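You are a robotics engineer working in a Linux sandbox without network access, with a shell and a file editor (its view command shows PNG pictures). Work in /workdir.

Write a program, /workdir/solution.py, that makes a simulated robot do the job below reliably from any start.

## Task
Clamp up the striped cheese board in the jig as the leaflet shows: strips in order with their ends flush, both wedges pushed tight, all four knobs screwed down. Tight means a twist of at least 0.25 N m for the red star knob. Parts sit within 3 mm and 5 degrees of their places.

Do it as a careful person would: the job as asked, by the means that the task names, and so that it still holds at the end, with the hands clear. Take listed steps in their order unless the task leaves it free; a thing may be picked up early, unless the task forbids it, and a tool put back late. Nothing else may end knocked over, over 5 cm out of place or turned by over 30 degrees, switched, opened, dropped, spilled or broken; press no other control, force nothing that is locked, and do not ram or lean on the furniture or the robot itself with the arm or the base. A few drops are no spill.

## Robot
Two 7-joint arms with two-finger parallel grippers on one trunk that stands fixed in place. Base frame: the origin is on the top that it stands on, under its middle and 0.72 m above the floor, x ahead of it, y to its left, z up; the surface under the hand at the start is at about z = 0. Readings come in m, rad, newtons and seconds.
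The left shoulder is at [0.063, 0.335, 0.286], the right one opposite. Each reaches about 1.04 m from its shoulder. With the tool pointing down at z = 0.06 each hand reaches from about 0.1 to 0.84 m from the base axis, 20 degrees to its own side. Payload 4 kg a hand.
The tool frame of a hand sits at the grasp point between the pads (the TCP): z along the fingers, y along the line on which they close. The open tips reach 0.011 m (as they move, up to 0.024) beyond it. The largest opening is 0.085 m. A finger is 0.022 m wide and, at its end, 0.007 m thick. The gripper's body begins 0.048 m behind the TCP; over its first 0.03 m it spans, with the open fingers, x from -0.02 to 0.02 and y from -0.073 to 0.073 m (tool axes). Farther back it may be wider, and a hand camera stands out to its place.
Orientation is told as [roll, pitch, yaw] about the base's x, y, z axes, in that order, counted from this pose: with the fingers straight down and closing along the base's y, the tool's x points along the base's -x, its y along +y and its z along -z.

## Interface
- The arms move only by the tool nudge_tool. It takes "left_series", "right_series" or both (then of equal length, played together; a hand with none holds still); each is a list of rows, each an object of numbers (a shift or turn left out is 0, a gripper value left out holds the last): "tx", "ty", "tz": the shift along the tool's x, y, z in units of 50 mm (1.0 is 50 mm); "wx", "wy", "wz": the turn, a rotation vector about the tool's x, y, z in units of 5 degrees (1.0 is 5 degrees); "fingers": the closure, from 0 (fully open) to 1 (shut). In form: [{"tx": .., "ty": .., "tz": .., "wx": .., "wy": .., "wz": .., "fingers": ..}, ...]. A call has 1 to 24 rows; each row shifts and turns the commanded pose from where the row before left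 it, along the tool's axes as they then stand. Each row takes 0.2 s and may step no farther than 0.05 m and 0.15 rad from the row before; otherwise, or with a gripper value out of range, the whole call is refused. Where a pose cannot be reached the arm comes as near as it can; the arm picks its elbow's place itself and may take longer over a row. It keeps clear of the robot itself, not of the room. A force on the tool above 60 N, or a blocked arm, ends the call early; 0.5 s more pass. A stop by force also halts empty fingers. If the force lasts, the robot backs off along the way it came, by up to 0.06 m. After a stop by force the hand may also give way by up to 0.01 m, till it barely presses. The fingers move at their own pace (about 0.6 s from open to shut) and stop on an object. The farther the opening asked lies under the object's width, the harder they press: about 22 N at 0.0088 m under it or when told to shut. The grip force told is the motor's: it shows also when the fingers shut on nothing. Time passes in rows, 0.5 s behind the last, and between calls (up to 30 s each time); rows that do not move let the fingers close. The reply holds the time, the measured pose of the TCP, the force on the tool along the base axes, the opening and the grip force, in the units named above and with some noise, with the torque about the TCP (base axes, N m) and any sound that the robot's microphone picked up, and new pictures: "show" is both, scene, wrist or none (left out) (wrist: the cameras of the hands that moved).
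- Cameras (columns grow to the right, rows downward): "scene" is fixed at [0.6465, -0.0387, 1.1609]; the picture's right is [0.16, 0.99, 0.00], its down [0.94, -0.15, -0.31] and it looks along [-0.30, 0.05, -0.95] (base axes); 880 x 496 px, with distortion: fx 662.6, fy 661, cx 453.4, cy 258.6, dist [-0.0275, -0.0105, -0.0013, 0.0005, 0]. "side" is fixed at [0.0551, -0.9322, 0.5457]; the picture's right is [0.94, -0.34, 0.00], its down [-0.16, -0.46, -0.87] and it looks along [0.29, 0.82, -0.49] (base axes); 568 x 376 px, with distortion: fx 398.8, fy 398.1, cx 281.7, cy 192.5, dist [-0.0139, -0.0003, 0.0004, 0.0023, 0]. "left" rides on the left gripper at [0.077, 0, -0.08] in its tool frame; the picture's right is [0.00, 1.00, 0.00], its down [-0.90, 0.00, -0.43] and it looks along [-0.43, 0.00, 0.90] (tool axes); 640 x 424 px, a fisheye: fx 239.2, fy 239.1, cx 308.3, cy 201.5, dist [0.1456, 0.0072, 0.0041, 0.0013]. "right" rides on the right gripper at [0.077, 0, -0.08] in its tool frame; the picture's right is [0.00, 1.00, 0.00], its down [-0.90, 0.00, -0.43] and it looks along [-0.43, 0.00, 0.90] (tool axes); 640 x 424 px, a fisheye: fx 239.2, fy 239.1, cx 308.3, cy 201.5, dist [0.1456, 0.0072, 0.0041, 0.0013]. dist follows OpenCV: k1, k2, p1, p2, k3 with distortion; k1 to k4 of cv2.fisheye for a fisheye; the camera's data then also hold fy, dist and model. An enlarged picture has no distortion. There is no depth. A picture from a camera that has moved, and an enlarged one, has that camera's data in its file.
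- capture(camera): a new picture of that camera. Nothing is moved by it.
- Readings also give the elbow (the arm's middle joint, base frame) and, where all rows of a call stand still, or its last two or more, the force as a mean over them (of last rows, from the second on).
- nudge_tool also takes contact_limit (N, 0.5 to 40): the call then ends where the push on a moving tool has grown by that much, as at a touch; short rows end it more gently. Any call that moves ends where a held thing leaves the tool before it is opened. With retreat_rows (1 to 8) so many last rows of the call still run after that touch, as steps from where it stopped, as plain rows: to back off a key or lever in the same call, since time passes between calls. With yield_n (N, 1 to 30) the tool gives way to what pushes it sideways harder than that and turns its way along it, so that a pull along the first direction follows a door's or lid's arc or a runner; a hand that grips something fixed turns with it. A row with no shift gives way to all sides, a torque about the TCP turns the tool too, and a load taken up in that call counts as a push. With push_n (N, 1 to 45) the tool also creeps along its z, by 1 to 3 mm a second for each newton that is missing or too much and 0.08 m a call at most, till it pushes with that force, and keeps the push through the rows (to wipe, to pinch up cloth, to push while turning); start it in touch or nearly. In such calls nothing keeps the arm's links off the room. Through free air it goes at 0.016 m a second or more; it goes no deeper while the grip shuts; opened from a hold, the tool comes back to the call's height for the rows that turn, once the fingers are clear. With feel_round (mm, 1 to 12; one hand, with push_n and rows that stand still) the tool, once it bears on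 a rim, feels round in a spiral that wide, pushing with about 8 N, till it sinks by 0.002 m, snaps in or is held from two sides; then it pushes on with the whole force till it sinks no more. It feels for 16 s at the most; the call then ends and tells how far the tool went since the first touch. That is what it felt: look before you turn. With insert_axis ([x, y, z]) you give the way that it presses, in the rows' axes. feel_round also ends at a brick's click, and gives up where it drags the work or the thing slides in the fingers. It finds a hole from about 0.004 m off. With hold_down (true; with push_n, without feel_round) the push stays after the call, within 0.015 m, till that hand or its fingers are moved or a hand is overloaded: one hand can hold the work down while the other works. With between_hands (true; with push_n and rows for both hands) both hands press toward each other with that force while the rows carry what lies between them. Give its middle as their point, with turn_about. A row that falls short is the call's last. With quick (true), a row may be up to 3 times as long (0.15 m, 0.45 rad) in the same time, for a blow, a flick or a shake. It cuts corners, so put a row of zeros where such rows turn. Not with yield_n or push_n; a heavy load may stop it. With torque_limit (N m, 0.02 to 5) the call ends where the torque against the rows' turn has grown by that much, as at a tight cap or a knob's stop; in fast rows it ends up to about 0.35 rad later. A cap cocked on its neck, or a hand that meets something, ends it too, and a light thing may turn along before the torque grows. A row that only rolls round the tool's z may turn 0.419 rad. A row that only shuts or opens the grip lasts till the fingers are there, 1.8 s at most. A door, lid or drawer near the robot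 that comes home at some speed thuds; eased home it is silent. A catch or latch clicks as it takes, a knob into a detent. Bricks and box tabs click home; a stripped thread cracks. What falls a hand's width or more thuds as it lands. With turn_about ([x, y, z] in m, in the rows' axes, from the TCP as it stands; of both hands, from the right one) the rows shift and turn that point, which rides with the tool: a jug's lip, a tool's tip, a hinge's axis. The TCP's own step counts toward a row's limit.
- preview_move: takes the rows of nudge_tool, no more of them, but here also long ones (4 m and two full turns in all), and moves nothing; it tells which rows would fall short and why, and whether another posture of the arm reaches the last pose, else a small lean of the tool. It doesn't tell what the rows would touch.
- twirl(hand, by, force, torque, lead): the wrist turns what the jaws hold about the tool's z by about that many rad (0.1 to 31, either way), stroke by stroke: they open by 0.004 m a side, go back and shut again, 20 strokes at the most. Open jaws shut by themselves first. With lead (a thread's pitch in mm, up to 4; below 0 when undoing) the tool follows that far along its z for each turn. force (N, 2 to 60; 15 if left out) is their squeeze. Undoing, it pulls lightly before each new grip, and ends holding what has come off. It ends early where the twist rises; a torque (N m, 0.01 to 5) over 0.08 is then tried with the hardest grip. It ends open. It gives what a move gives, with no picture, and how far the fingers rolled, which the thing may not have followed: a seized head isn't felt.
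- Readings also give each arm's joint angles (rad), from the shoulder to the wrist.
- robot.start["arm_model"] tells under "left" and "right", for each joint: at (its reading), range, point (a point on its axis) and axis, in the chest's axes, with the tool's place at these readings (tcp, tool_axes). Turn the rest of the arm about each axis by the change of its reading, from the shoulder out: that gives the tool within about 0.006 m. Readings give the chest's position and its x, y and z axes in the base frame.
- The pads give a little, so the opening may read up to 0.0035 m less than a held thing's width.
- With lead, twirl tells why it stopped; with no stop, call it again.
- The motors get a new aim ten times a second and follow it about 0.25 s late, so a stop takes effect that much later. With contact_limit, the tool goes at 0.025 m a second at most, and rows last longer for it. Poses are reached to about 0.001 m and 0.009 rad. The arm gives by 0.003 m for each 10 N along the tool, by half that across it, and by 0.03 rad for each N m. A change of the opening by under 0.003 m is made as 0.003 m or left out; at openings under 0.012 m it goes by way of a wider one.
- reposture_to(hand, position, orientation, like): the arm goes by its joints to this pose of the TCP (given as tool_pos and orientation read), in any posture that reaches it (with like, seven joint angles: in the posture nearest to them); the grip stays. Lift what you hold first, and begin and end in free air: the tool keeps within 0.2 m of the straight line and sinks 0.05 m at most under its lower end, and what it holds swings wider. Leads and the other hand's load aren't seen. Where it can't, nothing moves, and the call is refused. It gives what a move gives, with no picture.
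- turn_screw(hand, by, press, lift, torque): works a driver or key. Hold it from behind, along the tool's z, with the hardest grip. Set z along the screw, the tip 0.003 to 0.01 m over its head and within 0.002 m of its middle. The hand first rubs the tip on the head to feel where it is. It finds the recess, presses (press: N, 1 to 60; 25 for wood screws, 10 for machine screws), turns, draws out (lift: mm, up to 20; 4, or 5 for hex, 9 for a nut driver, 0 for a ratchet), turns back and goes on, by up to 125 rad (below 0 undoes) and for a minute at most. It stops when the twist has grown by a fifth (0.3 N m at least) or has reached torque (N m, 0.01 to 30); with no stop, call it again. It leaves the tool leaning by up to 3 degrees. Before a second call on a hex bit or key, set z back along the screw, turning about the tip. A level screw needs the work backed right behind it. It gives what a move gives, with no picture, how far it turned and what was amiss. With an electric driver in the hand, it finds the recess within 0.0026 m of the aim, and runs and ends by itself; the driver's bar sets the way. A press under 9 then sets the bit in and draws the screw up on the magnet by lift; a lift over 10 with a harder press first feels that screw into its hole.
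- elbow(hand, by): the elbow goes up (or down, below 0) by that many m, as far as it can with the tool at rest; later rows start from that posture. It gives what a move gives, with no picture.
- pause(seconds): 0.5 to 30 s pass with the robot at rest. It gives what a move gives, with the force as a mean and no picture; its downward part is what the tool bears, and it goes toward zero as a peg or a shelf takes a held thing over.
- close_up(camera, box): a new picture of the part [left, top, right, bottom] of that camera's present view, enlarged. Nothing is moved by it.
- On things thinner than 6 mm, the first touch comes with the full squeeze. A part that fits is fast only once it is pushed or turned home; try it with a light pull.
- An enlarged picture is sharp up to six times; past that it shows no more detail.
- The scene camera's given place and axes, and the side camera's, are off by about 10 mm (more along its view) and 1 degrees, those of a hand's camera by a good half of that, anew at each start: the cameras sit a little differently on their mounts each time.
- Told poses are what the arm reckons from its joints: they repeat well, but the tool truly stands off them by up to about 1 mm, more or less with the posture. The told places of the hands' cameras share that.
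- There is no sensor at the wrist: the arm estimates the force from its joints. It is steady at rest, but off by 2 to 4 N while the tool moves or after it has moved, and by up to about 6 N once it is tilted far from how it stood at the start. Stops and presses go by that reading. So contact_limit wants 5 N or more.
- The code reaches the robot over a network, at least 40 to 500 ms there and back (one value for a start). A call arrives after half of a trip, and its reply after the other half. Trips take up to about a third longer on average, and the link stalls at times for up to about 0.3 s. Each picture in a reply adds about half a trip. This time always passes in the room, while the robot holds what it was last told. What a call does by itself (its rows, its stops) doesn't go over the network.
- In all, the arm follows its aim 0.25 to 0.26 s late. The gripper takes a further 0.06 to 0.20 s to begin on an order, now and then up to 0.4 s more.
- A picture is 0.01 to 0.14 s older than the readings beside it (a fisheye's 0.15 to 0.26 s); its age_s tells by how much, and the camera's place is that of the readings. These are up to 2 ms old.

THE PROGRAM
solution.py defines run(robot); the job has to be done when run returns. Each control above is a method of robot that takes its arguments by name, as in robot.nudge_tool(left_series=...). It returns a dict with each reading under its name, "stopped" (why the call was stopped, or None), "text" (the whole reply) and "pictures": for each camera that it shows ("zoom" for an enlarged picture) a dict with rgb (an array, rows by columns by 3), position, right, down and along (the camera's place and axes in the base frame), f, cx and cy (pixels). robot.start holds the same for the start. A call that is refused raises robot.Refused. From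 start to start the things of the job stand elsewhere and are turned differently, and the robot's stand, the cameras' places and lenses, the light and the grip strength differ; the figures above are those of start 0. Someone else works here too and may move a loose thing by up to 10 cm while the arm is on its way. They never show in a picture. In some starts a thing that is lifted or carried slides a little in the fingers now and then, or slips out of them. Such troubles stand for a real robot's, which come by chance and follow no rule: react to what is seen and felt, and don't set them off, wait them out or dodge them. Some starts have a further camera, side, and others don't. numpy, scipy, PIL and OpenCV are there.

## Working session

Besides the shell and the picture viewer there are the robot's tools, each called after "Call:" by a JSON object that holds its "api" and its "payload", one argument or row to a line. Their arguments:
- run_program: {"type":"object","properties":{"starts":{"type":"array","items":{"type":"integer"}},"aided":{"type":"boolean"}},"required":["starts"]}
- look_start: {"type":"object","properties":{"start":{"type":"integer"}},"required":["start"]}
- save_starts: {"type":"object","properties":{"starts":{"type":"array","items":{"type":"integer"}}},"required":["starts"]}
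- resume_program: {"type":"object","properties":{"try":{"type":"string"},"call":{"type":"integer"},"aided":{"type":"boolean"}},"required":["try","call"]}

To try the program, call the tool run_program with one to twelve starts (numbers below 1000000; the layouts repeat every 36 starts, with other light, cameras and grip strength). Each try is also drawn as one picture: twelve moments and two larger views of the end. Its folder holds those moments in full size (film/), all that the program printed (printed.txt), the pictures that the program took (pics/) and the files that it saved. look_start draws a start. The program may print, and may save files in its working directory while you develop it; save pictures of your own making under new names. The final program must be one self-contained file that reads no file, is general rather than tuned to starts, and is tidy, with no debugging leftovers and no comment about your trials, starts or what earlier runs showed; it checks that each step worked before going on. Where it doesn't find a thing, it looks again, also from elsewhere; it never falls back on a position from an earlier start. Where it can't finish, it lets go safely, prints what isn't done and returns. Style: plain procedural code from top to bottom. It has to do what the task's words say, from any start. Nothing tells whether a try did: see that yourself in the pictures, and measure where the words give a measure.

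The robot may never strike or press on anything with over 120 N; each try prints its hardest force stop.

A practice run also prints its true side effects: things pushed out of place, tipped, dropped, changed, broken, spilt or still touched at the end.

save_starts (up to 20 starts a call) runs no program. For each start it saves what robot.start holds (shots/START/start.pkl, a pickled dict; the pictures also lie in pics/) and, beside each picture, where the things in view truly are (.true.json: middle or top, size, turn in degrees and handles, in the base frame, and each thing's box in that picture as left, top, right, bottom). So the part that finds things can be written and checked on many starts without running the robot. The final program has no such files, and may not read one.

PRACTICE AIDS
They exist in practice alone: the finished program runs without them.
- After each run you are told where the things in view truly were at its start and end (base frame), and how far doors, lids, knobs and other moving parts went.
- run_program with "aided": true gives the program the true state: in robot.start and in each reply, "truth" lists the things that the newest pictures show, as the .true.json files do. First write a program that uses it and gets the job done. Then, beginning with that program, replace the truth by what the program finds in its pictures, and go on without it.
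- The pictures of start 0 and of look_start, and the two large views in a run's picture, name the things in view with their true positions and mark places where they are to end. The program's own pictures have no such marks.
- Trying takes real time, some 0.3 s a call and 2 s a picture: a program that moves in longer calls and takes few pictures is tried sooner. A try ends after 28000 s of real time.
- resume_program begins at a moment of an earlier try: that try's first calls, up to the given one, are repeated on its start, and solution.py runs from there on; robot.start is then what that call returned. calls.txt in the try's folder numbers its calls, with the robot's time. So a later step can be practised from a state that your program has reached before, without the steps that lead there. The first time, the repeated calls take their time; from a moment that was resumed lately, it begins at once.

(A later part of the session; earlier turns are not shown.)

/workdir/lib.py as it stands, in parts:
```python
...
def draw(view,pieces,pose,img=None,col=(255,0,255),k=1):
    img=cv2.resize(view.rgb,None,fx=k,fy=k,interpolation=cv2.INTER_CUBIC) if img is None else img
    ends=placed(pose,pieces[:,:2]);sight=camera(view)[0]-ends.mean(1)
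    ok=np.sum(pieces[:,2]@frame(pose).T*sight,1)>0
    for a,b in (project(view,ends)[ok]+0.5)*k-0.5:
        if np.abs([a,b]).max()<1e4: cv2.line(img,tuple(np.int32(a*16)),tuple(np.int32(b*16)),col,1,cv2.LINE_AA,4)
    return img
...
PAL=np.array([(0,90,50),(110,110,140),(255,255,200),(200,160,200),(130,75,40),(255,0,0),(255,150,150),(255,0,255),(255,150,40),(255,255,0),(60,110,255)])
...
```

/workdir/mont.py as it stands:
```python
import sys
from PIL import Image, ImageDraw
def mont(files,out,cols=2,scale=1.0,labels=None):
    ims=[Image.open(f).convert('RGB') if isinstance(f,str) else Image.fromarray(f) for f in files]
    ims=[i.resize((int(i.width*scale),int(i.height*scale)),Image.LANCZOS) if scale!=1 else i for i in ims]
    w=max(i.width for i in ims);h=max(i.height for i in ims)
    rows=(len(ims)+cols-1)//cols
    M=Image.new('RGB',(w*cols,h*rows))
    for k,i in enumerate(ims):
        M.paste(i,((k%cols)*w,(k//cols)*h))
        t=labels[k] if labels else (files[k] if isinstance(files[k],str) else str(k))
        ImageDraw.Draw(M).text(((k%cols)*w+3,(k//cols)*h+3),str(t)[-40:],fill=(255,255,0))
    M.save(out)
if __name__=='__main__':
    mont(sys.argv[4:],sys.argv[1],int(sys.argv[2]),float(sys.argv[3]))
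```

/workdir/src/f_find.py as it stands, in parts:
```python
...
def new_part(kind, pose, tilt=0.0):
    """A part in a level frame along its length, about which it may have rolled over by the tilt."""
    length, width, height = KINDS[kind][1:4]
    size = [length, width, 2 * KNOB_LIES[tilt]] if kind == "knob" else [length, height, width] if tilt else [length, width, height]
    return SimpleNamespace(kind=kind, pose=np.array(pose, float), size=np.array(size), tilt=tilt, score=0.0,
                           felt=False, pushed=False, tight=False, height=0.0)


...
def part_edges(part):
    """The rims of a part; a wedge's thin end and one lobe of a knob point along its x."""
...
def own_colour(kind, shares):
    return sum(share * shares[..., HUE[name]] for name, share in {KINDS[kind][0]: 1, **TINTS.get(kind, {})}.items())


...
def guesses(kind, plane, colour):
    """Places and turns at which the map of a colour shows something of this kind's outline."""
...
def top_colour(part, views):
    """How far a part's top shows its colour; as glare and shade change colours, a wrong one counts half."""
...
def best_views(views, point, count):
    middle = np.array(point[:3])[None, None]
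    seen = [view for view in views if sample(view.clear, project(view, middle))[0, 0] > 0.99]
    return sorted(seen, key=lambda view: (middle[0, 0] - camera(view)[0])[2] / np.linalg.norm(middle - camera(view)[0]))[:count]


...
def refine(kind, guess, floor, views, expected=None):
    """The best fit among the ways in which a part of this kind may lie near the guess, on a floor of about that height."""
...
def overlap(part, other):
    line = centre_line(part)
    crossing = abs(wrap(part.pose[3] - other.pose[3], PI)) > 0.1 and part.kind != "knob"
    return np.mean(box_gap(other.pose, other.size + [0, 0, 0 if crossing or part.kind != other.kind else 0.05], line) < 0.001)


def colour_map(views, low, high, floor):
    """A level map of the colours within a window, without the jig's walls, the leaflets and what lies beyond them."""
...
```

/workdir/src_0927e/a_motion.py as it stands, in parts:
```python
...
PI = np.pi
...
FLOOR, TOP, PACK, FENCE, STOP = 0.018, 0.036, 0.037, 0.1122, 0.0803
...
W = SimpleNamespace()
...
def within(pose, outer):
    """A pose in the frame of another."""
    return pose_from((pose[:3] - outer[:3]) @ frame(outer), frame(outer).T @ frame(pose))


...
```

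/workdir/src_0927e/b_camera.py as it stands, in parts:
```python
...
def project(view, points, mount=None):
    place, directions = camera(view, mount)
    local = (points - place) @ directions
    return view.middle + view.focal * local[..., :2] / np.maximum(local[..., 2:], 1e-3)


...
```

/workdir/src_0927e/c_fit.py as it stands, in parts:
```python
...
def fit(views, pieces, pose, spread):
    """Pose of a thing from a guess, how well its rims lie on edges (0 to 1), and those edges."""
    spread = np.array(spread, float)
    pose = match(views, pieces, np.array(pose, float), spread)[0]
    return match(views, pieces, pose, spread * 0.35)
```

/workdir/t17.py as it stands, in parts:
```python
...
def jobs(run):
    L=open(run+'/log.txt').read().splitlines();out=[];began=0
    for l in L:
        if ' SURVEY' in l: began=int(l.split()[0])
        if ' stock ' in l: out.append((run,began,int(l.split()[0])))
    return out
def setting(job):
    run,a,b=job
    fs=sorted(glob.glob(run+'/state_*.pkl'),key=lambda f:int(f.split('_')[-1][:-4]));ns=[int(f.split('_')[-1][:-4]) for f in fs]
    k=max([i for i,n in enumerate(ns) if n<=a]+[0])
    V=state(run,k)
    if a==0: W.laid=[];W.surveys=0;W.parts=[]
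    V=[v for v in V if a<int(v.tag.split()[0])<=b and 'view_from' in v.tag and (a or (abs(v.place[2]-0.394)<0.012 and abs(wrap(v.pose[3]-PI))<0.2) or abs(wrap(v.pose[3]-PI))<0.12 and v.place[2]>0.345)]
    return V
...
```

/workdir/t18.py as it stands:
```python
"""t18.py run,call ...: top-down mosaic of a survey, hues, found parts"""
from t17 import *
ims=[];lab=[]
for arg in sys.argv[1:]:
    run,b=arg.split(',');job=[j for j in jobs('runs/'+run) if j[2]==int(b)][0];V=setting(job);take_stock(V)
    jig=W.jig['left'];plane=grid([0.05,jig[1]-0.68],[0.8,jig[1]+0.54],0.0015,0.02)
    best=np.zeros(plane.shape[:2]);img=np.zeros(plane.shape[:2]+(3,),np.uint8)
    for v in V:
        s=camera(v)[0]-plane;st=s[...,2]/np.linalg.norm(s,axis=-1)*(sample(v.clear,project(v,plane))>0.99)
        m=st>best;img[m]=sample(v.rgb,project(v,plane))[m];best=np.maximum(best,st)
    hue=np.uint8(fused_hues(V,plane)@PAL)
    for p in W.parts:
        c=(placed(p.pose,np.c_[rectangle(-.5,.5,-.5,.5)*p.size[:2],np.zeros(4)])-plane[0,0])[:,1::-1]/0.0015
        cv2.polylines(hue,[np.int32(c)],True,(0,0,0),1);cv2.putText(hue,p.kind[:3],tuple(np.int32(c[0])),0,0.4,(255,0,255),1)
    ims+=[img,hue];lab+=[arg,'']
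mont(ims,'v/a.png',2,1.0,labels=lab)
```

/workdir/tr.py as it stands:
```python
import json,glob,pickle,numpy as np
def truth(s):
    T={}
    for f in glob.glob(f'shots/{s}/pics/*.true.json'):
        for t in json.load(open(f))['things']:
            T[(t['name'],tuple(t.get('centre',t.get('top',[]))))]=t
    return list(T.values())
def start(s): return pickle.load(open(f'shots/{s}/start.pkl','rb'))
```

View /workdir/v/b.png

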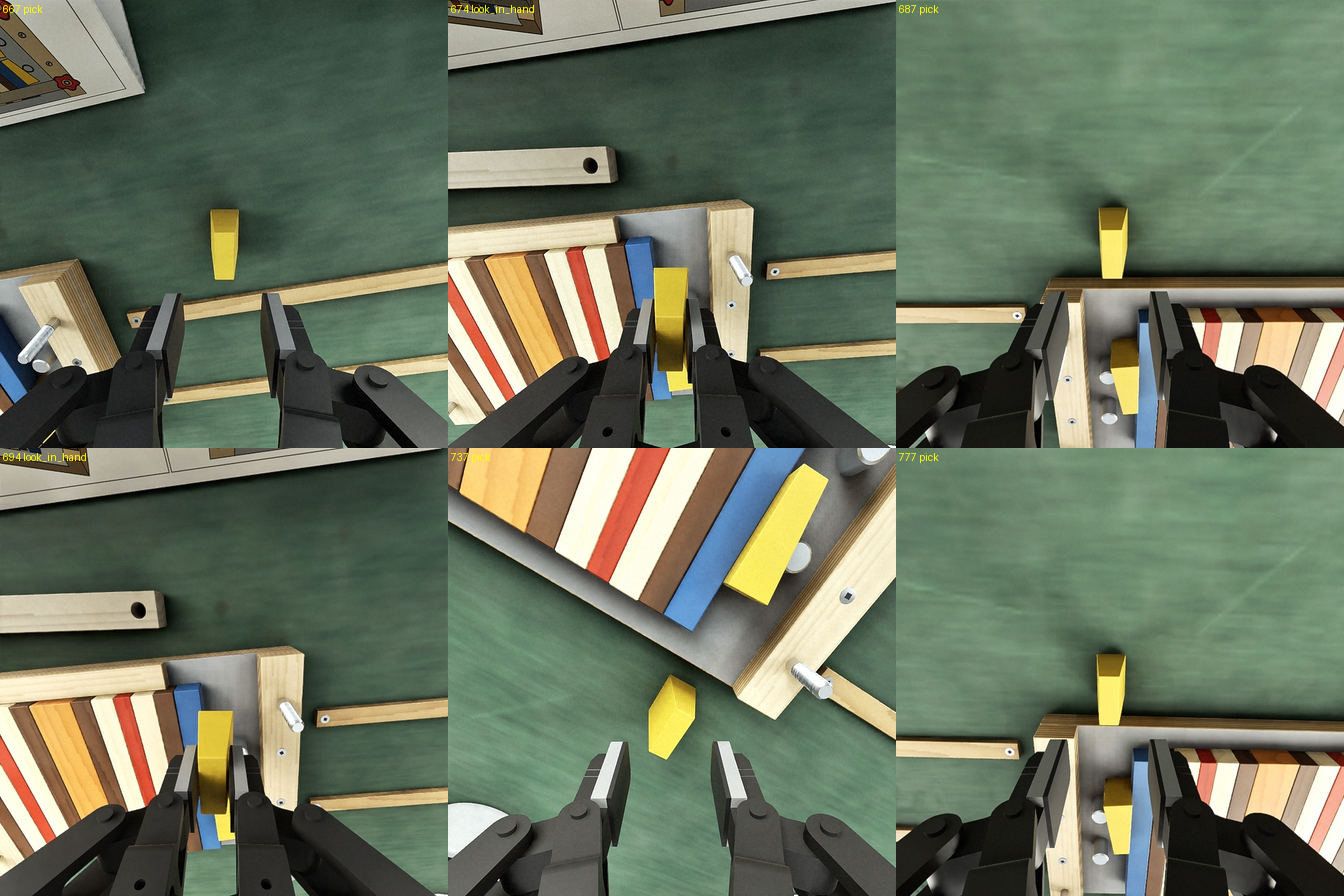

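View /workdir/v/a.png

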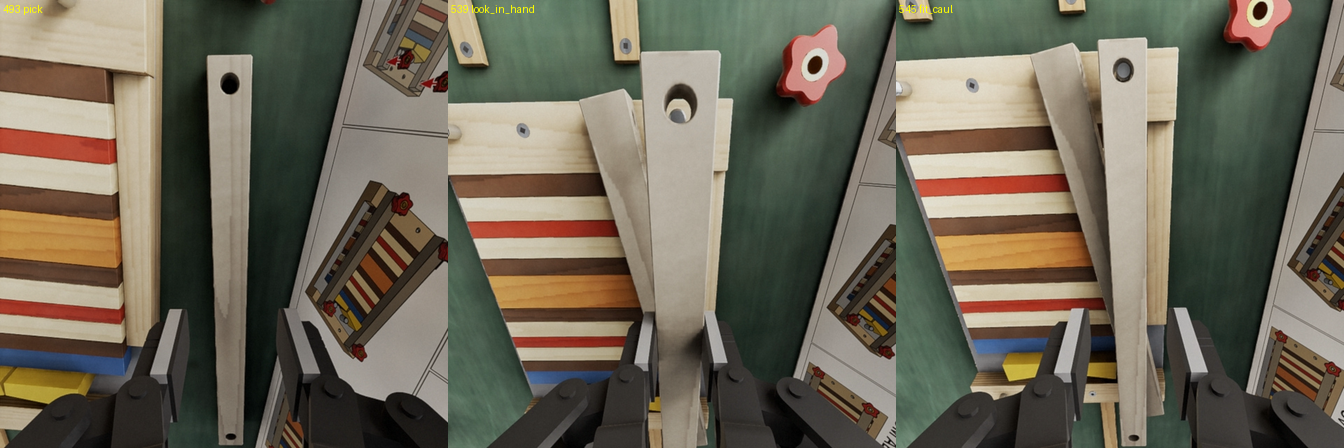

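```bash
cd /workdir; cat t17.py; cat lib.py; cat ld.py; python t18.py 039_start70,528 039_start61,519 2>&1 | tail -20
```

```text
"""t17.py glob [every]: redo the surveys of runs offline"""
from lib import *
import lib;lib.log=lambda *a:None
def jobs(run):
    L=open(run+'/log.txt').read().splitlines();out=[];began=0
    for l in L:
        if ' SURVEY' in l: began=int(l.split()[0])
        if ' stock ' in l: out.append((run,began,int(l.split()[0])))
    return out
def setting(job):
    run,a,b=job
    fs=sorted(glob.glob(run+'/state_*.pkl'),key=lambda f:int(f.split('_')[-1][:-4]));ns=[int(f.split('_')[-1][:-4]) for f in fs]
    k=max([i for i,n in enumerate(ns) if n<=a]+[0])
    V=state(run,k)
    if a==0: W.laid=[];W.surveys=0;W.parts=[]
    V=[v for v in V if a<int(v.tag.split()[0])<=b and 'view_from' in v.tag and (a or (abs(v.place[2]-0.394)<0.012 and abs(wrap(v.pose[3]-PI))<0.2) or abs(wrap(v.pose[3]-PI))<0.12 and v.place[2]>0.345)]
    return V
def one(job):
    run,a,b=job;V=setting(job)
    t=time.process_time();take_stock(V)
    lack={k:KINDS[k][4]-sum(p.kind==k for p in W.parts+W.laid) for k in KINDS}
    o=[x for x in compare(W.parts,tparts(layout(run)))[0] if not x.startswith('k0') or 'TILT' in x]
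    print(run[5:],b,len(V),'%.0fs'%(time.process_time()-t),'lack',{k:n for k,n in lack.items() if n},o,'min %.2f'%min([p.score for p in W.parts]+[9]),flush=True)
if __name__=='__main__':
    from multiprocessing import Pool
    cv2.setNumThreads(1)
    J=[];most=int(sys.argv[2]) if len(sys.argv)>2 else 4
    for r in sorted(glob.glob('runs/'+sys.argv[1])):
        if os.path.exists(r+'/d.pkl') and glob.glob(r+'/state_*'): J+=jobs(r)[:most]
    Pool(2).map(one,J,1)
import glob,re,pickle,os,time,sys
import numpy as np
np.set_printoptions(precision=3,suppress=True,linewidth=200)
for f in sorted(glob.glob('/workdir/src/[a-w]_*.py')): exec(compile(open(f).read(),f,'exec'))
from ld import load
from mont import mont
from tr import truth
def log(*a): print(*a)
def mk(D):
    V=[]
    for d in D:
        v=make_view(d['hand'],d['pic'],d['pose'],d.get('width',0.085));v.tag=d['tag'];v.pose=d['pose'];v.d=d;V.append(v)
    return V
def views_of(run,cal=True):
    D=load(run);W.mount={h:np.zeros(6) for h in OTHER}
    if cal and os.path.exists(run+'/mount.pkl'): W.mount=pickle.load(open(run+'/mount.pkl','rb'))
    return mk(D)
def layout(run): return int(run.split('start')[-1])%36
RUNS=sorted(glob.glob('runs/011_start*'),key=layout)
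def draw(view,pieces,pose,img=None,col=(255,0,255),k=1):
    img=cv2.resize(view.rgb,None,fx=k,fy=k,interpolation=cv2.INTER_CUBIC) if img is None else img
    ends=placed(pose,pieces[:,:2]);sight=camera(view)[0]-ends.mean(1)
    ok=np.sum(pieces[:,2]@frame(pose).T*sight,1)>0
    for a,b in (project(view,ends)[ok]+0.5)*k-0.5:
        if np.abs([a,b]).max()<1e4: cv2.line(img,tuple(np.int32(a*16)),tuple(np.int32(b*16)),col,1,cv2.LINE_AA,4)
    return img
def tparts(s):
    out=[]
    for t in truth(s):
        k=t['name'].split()[0] if 'strip' in t['name'] else t['name'].split()[1]
        a=np.radians(t['yaw'])+(PI/2 if t['size'][1]>t['size'][0] else 0);L,w=sorted(t['size'][:2])[::-1];h=t['size'][2]
        if t['tilt']>60: w,h=h,w
        out.append(SimpleNamespace(kind=k,pose=np.r_[t['centre'],a,0,0],size=np.array([L,w,h]),tilt=t['tilt'],on_side=t['tilt']>60,score=1))
    return out
PAL=np.array([(0,90,50),(110,110,140),(255,255,200),(200,160,200),(130,75,40),(255,0,0),(255,150,150),(255,0,255),(255,150,40),(255,255,0),(60,110,255)])
def setup(run):
    V=views_of(run);W.white=pickle.load(open(run+'/white.pkl','rb'));W.jig=pickle.load(open(run+'/jig.pkl','rb'))
    for h in OTHER: W.white.setdefault(h,W.white['left']);W.jig.setdefault(h,W.jig['left'])
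    W.foreign=np.zeros((0,3));W.laid=[];W.failed=[];W.surveys=0;W.held={h:None for h in OTHER}
    W.leaflet=fit([v for v in V if v.tag=='sv' and v.place[0]>0.4],edges(rectangle(0,0.297,-0.21,0.21),0,None,[0,2,3]),chain(W.jig["left"],np.r_[0.196,0,0,0,-np.radians(70),0]),[0.008,0.008,1e-4,0.03,0.02,1e-4])[0]
    W.furniture=furniture_points()
    return V
def compare(P,T):
    out=[];T=list(T)
    for p in P:
        if p.kind=='knob': out.append('k%.2f'%p.score+('TILT%.1f'%p.tilt if p.tilt else ''));continue
        c=[q for q in T if q.kind==p.kind and np.linalg.norm(q.pose[:2]-p.pose[:2])<0.015]
        if not c: out.append('FALSE %s %s %.2f'%(p.kind,p.pose[:4],p.score));continue
        q=c[0];T=[x for x in T if x is not q];e=p.pose-q.pose;e[3]=wrap(e[3],PI)
        if np.abs(e[:3]).max()>0.003 or abs(e[3])>0.04 or bool(p.tilt)!=(q.tilt>60): out.append('%s %s side%d/%d %.2f'%(p.kind,(e*1000).round().astype(int).tolist(),bool(p.tilt),q.tilt,p.score))
    return out,'MISS',[(q.kind,q.pose[:2]) for q in T]
def state(run,k=-1):
    f=sorted(glob.glob(run+'/state_*.pkl'),key=lambda f:int(f.split('_')[-1][:-4]))[k]
    vars(W).update(pickle.load(open(f,'rb')))
    vars(W).setdefault('foreign',np.zeros((0,3)))
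    for p in W.parts+W.laid:
        if not hasattr(p,'tilt'): p.tilt=PI/2*p.on_side
    return mk(load(run))
def own_view(view):
    own=SimpleNamespace(**vars(view));pose=view.pose
    own.place,own.axes,own.known=(view.place-pose[:3])@frame(pose),frame(pose).T@view.axes,(None,None);return own
import pickle,cv2,glob,numpy as np
def load(run):
    D=pickle.load(open(run+'/d.pkl','rb'))
    for d in D:
        if d['pic']['rgb'].ndim<3: d['pic']['rgb']=cv2.imdecode(d['pic']['rgb'],1)
    return D
```

View /workdir/v/a.png

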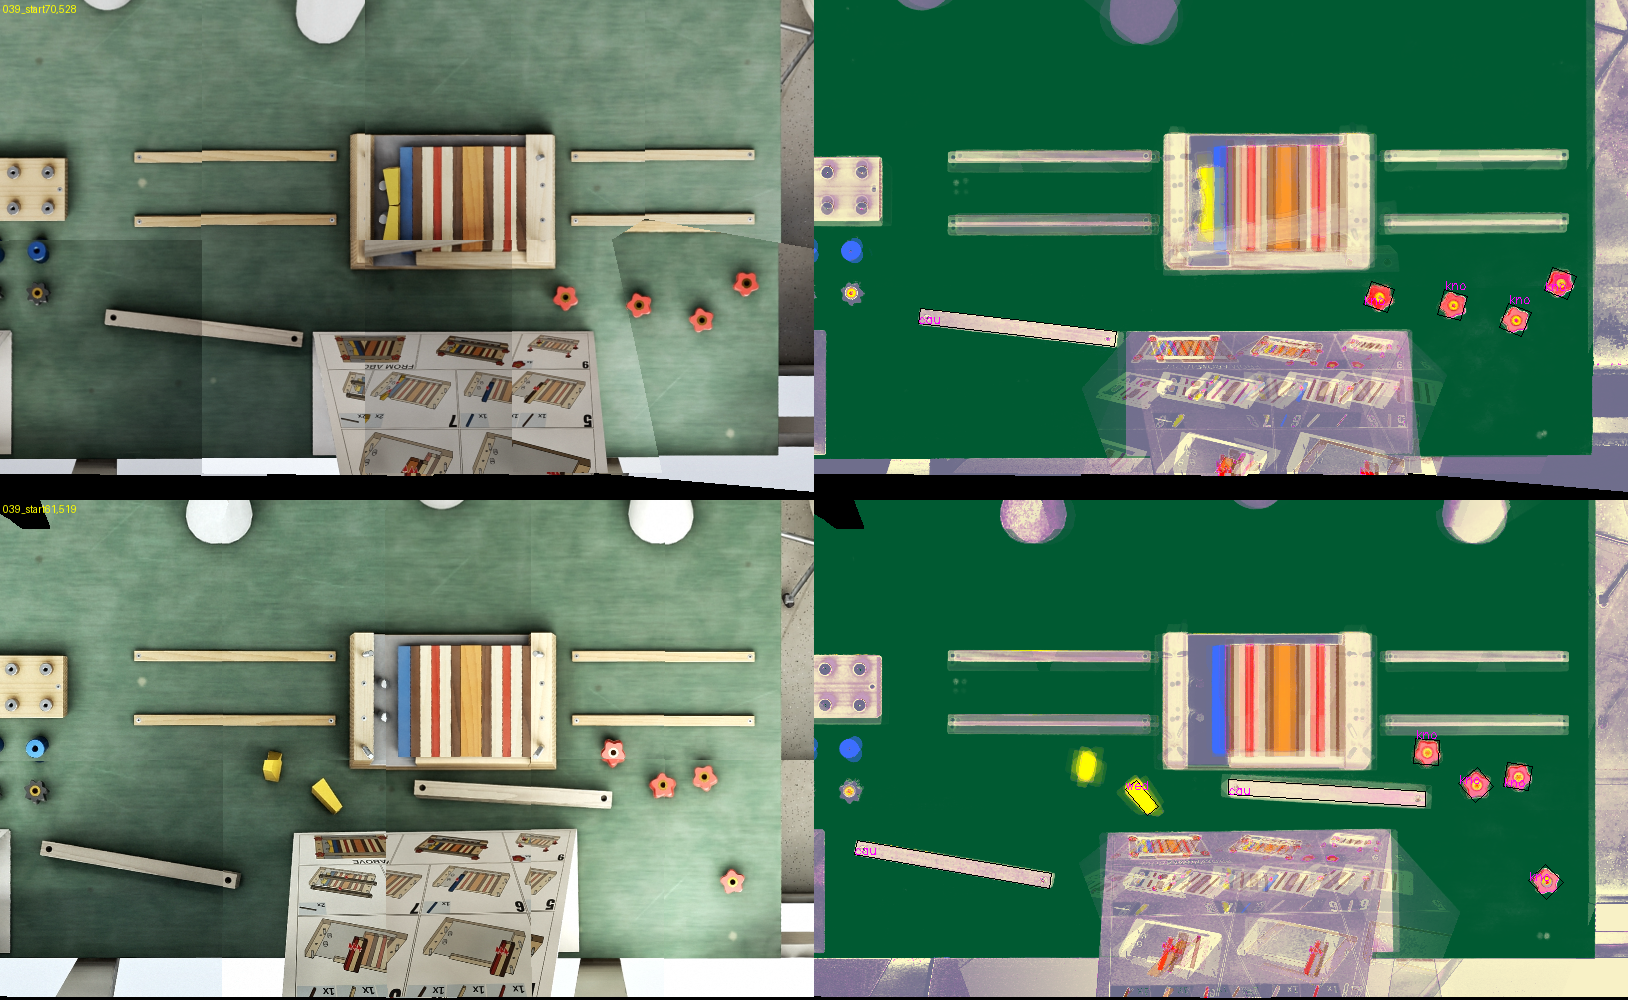

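```bash
cd /workdir; cat > t22.py <<'E'
from t17 import *
run,b=sys.argv[1].split(',');job=[j for j in jobs('runs/'+run) if j[2]==int(b)][0];V=setting(job)
jig=W.jig['left'];ims=[]
for floor in (FLOOR,PACK):
    plane,shares=colour_map(V,jig[:2]-[0.2,0.25],jig[:2]+[0.2,0.25],floor)
    c=own_colour('caul',shares);ims+=[np.uint8(shares@PAL),np.uint8(np.dstack([c]*3).clip(0,1)*255)]
    for g in guesses('caul',plane,c):
        p=refine('caul',g,floor,best_views(V,g,4))
        print(floor,within(g,jig)[:4],within(p.pose,jig),p.tilt,'%.2f'%p.score,'%.2f'%top_colour(p,best_views(V,g,4)),[round(overlap(p,o),2) for o in W.laid if overlap(p,o)>0])
g=np.r_[0.402,0.523,0.048,np.radians(-79),0,0]
p=refine('caul',g,PACK,best_views(V,g,4));print(within(p.pose,jig),p.tilt,p.score)
mont(ims,'v/a.png',4,1.6)
E
python t22.py 039_start70,528
```

```text
0.018 [0.048 0.062 0.025 0.001] [ 0.052  0.065  0.027  0.008 -0.018 -0.054] 0 0.16 0.46 [np.float64(0.5)]
0.018 [ 0.004 -0.01   0.025  0.001] [ 0.003 -0.008  0.026 -0.001 -0.003  0.037] 1.5707963267948966 0.11 0.47 [np.float64(0.6)]
0.018 [0.048 0.092 0.025 0.001] [ 0.052  0.088  0.028  0.001 -0.008 -0.023] 0 0.14 0.45 [np.float64(0.5)]
0.018 [ 0.006 -0.04   0.025  0.001] [ 0.005 -0.041  0.03  -0.002  0.003 -0.064] 1.5707963267948966 0.12 0.46 [np.float64(0.6)]
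0.018 [0.046 0.078 0.025 1.781] [ 0.051  0.079  0.03   1.78  -0.001  0.011] 1.5707963267948966 0.09 0.54 [np.float64(0.1), np.float64(0.1), np.float64(0.1), np.float64(0.1), np.float64(0.1), np.float64(0.1)]
0.018 [0.022 0.106 0.025 1.537] [ 0.023  0.102  0.032  1.553 -0.033 -0.011] 0 0.12 0.49 [np.float64(0.1), np.float64(0.1), np.float64(0.1), np.float64(0.1), np.float64(0.1), np.float64(0.1)]
0.018 [-0.062  0.112  0.025  1.676] [-0.057  0.113  0.029  1.667 -0.007  0.017] 0 0.11 0.56 [np.float64(0.1), np.float64(0.1), np.float64(0.1), np.float64(0.1), np.float64(0.2), np.float64(0.1), np.float64(0.1), np.float64(0.1)]
0.018 [ 0.078 -0.084  0.025  1.886] [ 0.079 -0.084  0.028  1.892  0.033 -0.008] 0 0.10 0.50 [np.float64(0.1), np.float64(0.1), np.float64(0.1), np.float64(0.1), np.float64(0.1)]
0.037 [ 0.    -0.004  0.044  2.27 ] [ 0.004 -0.006  0.043  2.271 -0.001  0.   ] 0 0.14 0.47 []
0.037 [-0.048  0.134  0.044  2.514] [-0.049  0.135  0.048  2.518  0.002 -0.008] 0 0.10 0.48 []
0.037 [0.062 0.094 0.044 0.105] [ 0.061  0.098  0.044  0.11  -0.012 -0.003] 0 0.11 0.45 []
0.037 [0.026 0.06  0.044 1.606] [ 0.026  0.056  0.054  1.612 -0.013  0.009] 0 0.09 0.49 []
0.037 [-0.012  0.072  0.044  1.048] [-0.014  0.073  0.047  1.039 -0.003  0.002] 0 0.11 0.46 []
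0.037 [-0.046  0.1    0.044  2.863] [-0.045  0.098  0.049  2.862  0.024 -0.012] 0 0.10 0.48 []
0.037 [0.04  0.134 0.044 2.025] [ 0.039  0.133  0.052  2.006 -0.    -0.009] 1.5707963267948966 0.07 0.48 []
0.037 [0.09  0.082 0.044 3.107] [ 0.089  0.086  0.049  3.085 -0.033  0.012] 1.5707963267948966 0.09 0.43 []
[ 0.058  0.004  0.049 -1.394 -0.007  0.007] 0 0.22088227495181337
```

View /workdir/v/a.png

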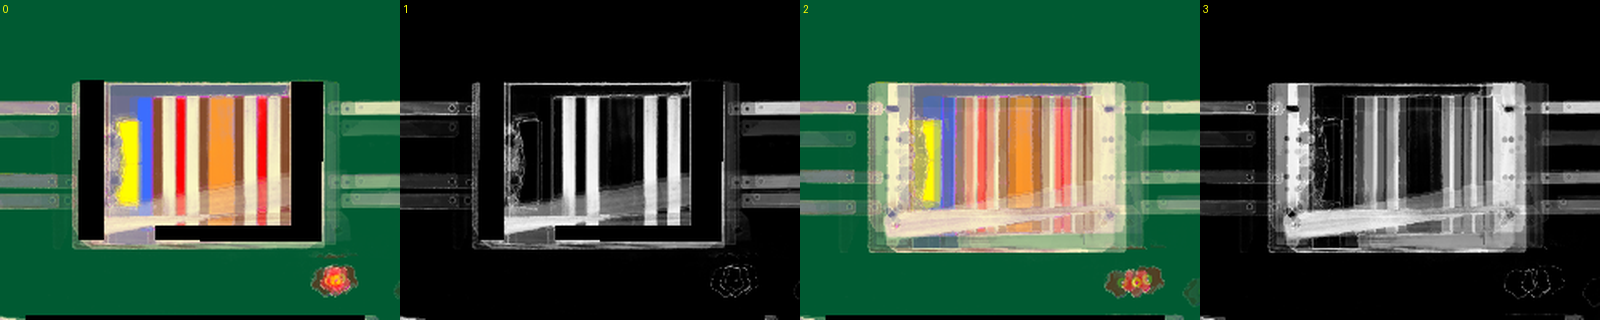

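```bash
cd /workdir; cat > t23.py <<'E'
from t17 import *
run,b=sys.argv[1].split(',');job=[j for j in jobs('runs/'+run) if j[2]==int(b)][0];V=setting(job)
jig=W.jig['left'];print(jig)
g=np.r_[0.402,0.523,0.048,np.radians(-79),0,0]
B=best_views(V,g,4);ims=[]
p=new_part('caul',g,PI/2)
pose,q,_=fit(B,part_edges(p),g,[0.003,0.003,0.004,0.02,0.025,0.02]);print(pose,q)
p.pose=pose;print(top_colour(p,B))
for v in B:
    c=np.int32(project(v,g[:3]));k=2
    a=cv2.resize(v.rgb,None,fx=k,fy=k,interpolation=cv2.INTER_CUBIC);b=draw(v,part_edges(p),pose,k=k)
    s=np.s_[max(c[1]*k-200,0):max(c[1]*k-200,0)+400,max(c[0]*k-350,0):max(c[0]*k-350,0)+700]
    ims+=[a[s],b[s]]
mont(ims,'v/a.png',2,1.0)
E
python t23.py 039_start70,528; for s in $(seq 60 71); do echo "== $s: $(grep -E "LOST|NOT HOME|GIVE UP|BLOCKED|no route|REFUSED" runs/039_start$s/log.txt | cut -c1-90 | awk '{printf "%s:%s %s %s %s %s| ", $1,$3,$4,$6,$7,$8}')"; done
```

```text
[ 0.348  0.52   0.    -0.001  0.     0.   ]
[ 0.405  0.529  0.044 -1.413 -0.005 -0.001] 0.26635272426299383
0.6360564
== 60: 
== 61: 98:LOST maple 0.305 0.238 0.117| 252:LOST cherry 0.344 -0.101 0.135| 489:LOST wedge 0.43 -0.235 0.121| 782:LOST wedge 0.242 -0.076 0.125| 
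== 62: 148:LOST maple 0.337 -0.308 0.135| 267:LOST walnut 0.254 0.208 0.117| 841:LOST knob 0.37 0.301 0.113| 872:no route [ 0.338 -0.567| 884:LOST knob 0.22 0.332 0.11| 
== 63: 296:LOST padauk 0.338 -0.333 0.118| 460:NOT HOME   | 551:NOT HOME   | 612:NOT HOME   | 
== 64: 463:LOST caul 0.495 0.045 0.115| 
== 65: 
== 66: 
== 67: 
== 68: 
== 69: 
== 70: 87:LOST maple 0.336 0.147 0.118| 498:LOST caul 0.415 0.56 0.123| 587:GIVE UP caul  | 
== 71: 356:LOST maple 0.221 -0.141 0.102| 429:NOT HOME   | 528:NOT HOME   | 
```

View /workdir/v/a.png

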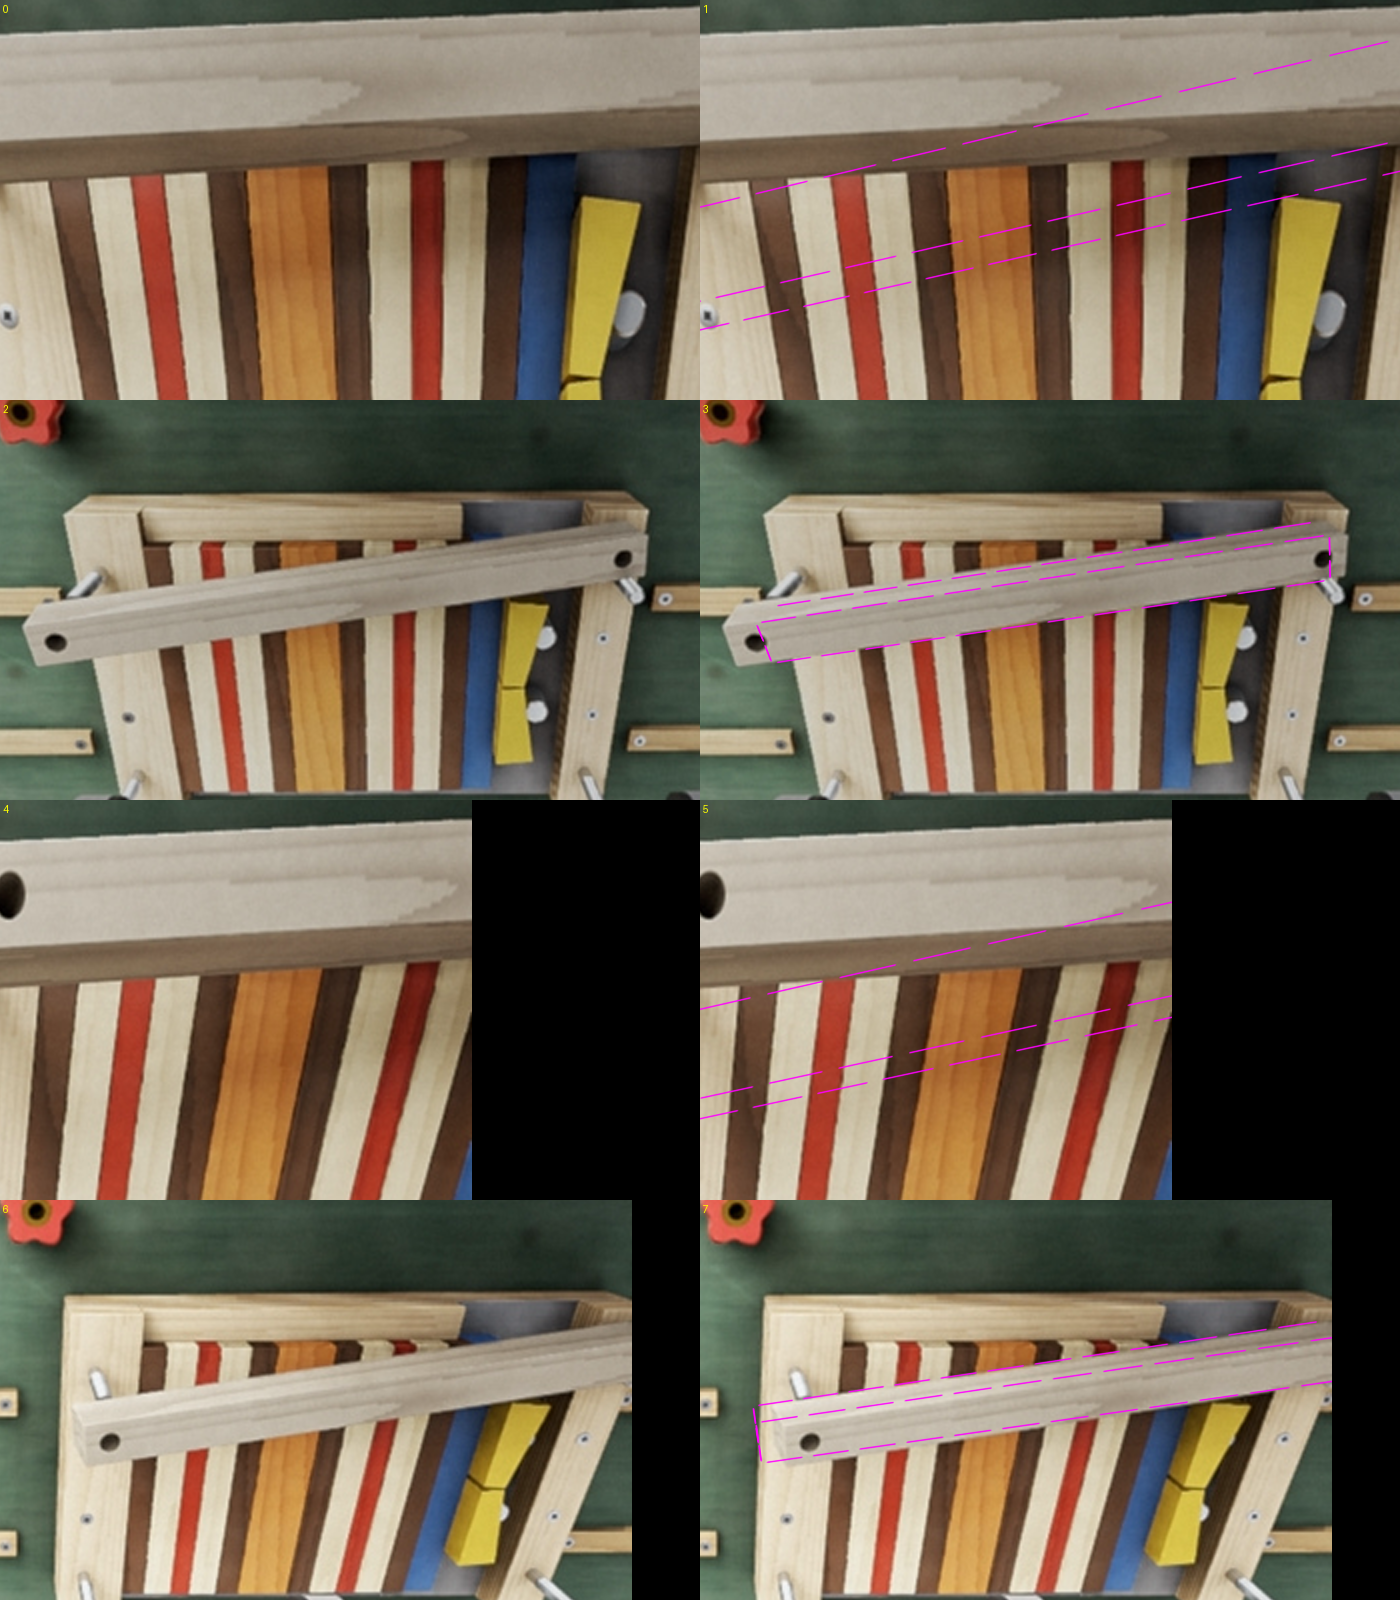

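```bash
cd /workdir; cat > t23.py <<'E'
from t17 import *
run,b=sys.argv[1].split(',');job=[j for j in jobs('runs/'+run) if j[2]==int(b)][0];V=setting(job)
g=np.r_[0.402,0.523,0.048,np.radians(-79),0,0]
for v in V: print(v.tag,v.hand,v.place,v.pose,v.focal,v.rgb.shape)
B=[v for v in V if 0.25<v.place[1]<0.8]
mont([v.rgb for v in B],'v/a.png',3,0.75,labels=[v.tag for v in B])
E
python t23.py 039_start70,528; sed -n '496,530p' runs/039_start70/calls.txt | tr '\n' ';'; grep "STOP" runs/039_start70/log.txt | cut -c1-200
```

```text
505 view_from_above left [0.266 0.014 0.395] [ 0.189  0.014  0.315 -3.142  0.002  0.002] 358.7 (640, 640, 3)
507 view_from_above left [0.546 0.015 0.395] [ 0.47   0.015  0.315 -3.14   0.     0.002] 358.7 (640, 640, 3)
509 view_from_above left [0.546 0.264 0.396] [ 0.469  0.265  0.316 -3.142  0.     0.002] 358.7 (640, 640, 3)
511 view_from_above left [0.266 0.264 0.396] [ 0.189  0.265  0.316 -3.14   0.002  0.   ] 358.7 (640, 640, 3)
513 view_from_above left [0.266 0.504 0.395] [ 0.188  0.504  0.315 -3.14  -0.002  0.004] 358.7 (640, 640, 3)
515 view_from_above left [0.546 0.504 0.395] [ 0.469  0.505  0.315 -3.14  -0.001  0.   ] 358.7 (640, 640, 3)
517 view_from_above left [0.546 0.705 0.395] [ 0.469  0.705  0.315 -3.14  -0.003  0.   ] 358.7 (640, 640, 3)
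519 view_from_above left [0.266 0.704 0.395] [ 0.188  0.705  0.316 -3.14  -0.001  0.   ] 358.7 (640, 640, 3)
521 view_from_above left [0.265 0.904 0.395] [ 0.188  0.905  0.315 -3.138 -0.001  0.002] 358.7 (640, 640, 3)
523 view_from_above left [0.512 0.86  0.396] [ 0.443  0.87   0.311 -3.145  0.087 -0.118] 358.7 (640, 640, 3)
496 757.8 s nudge_tool;497 759.2 s nudge_tool;498 760.6 s nudge_tool;499 762.5 s nudge_tool;500 763.4 s reposture_to;501 764.9 s nudge_tool;502 765.8 s reposture_to;503 767.2 s nudge_tool;504 770.9 s nudge_tool;505 771.0 s close_up;506 773.2 s nudge_tool;507 773.3 s close_up;508 775.3 s nudge_tool;509 775.4 s close_up;510 777.8 s nudge_tool;511 777.9 s close_up;512 779.7 s nudge_tool;513 779.8 s close_up;514 782.0 s nudge_tool;515 782.1 s close_up;516 784.1 s nudge_tool;517 784.1 s close_up;518 786.2 s nudge_tool;519 786.2 s close_up;520 788.1 s nudge_tool;521 788.2 s close_up;522 791.0 s nudge_tool;523 791.0 s close_up;524 793.9 s nudge_tool;525 798.9 s reposture_to;526 800.2 s nudge_tool;527 801.0 s nudge_tool;528 801.8 s reposture_to;529 827.7 s nudge_tool;530 828.5 s reposture_to;87 144s STOP nudge_tool stopped in row 4 (left hand): the held thing left the tool; the commanded pose is now the measured one []
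498 761s STOP nudge_tool stopped in row 3 (left hand): the held thing left the tool; the commanded pose is now the measured one []
```

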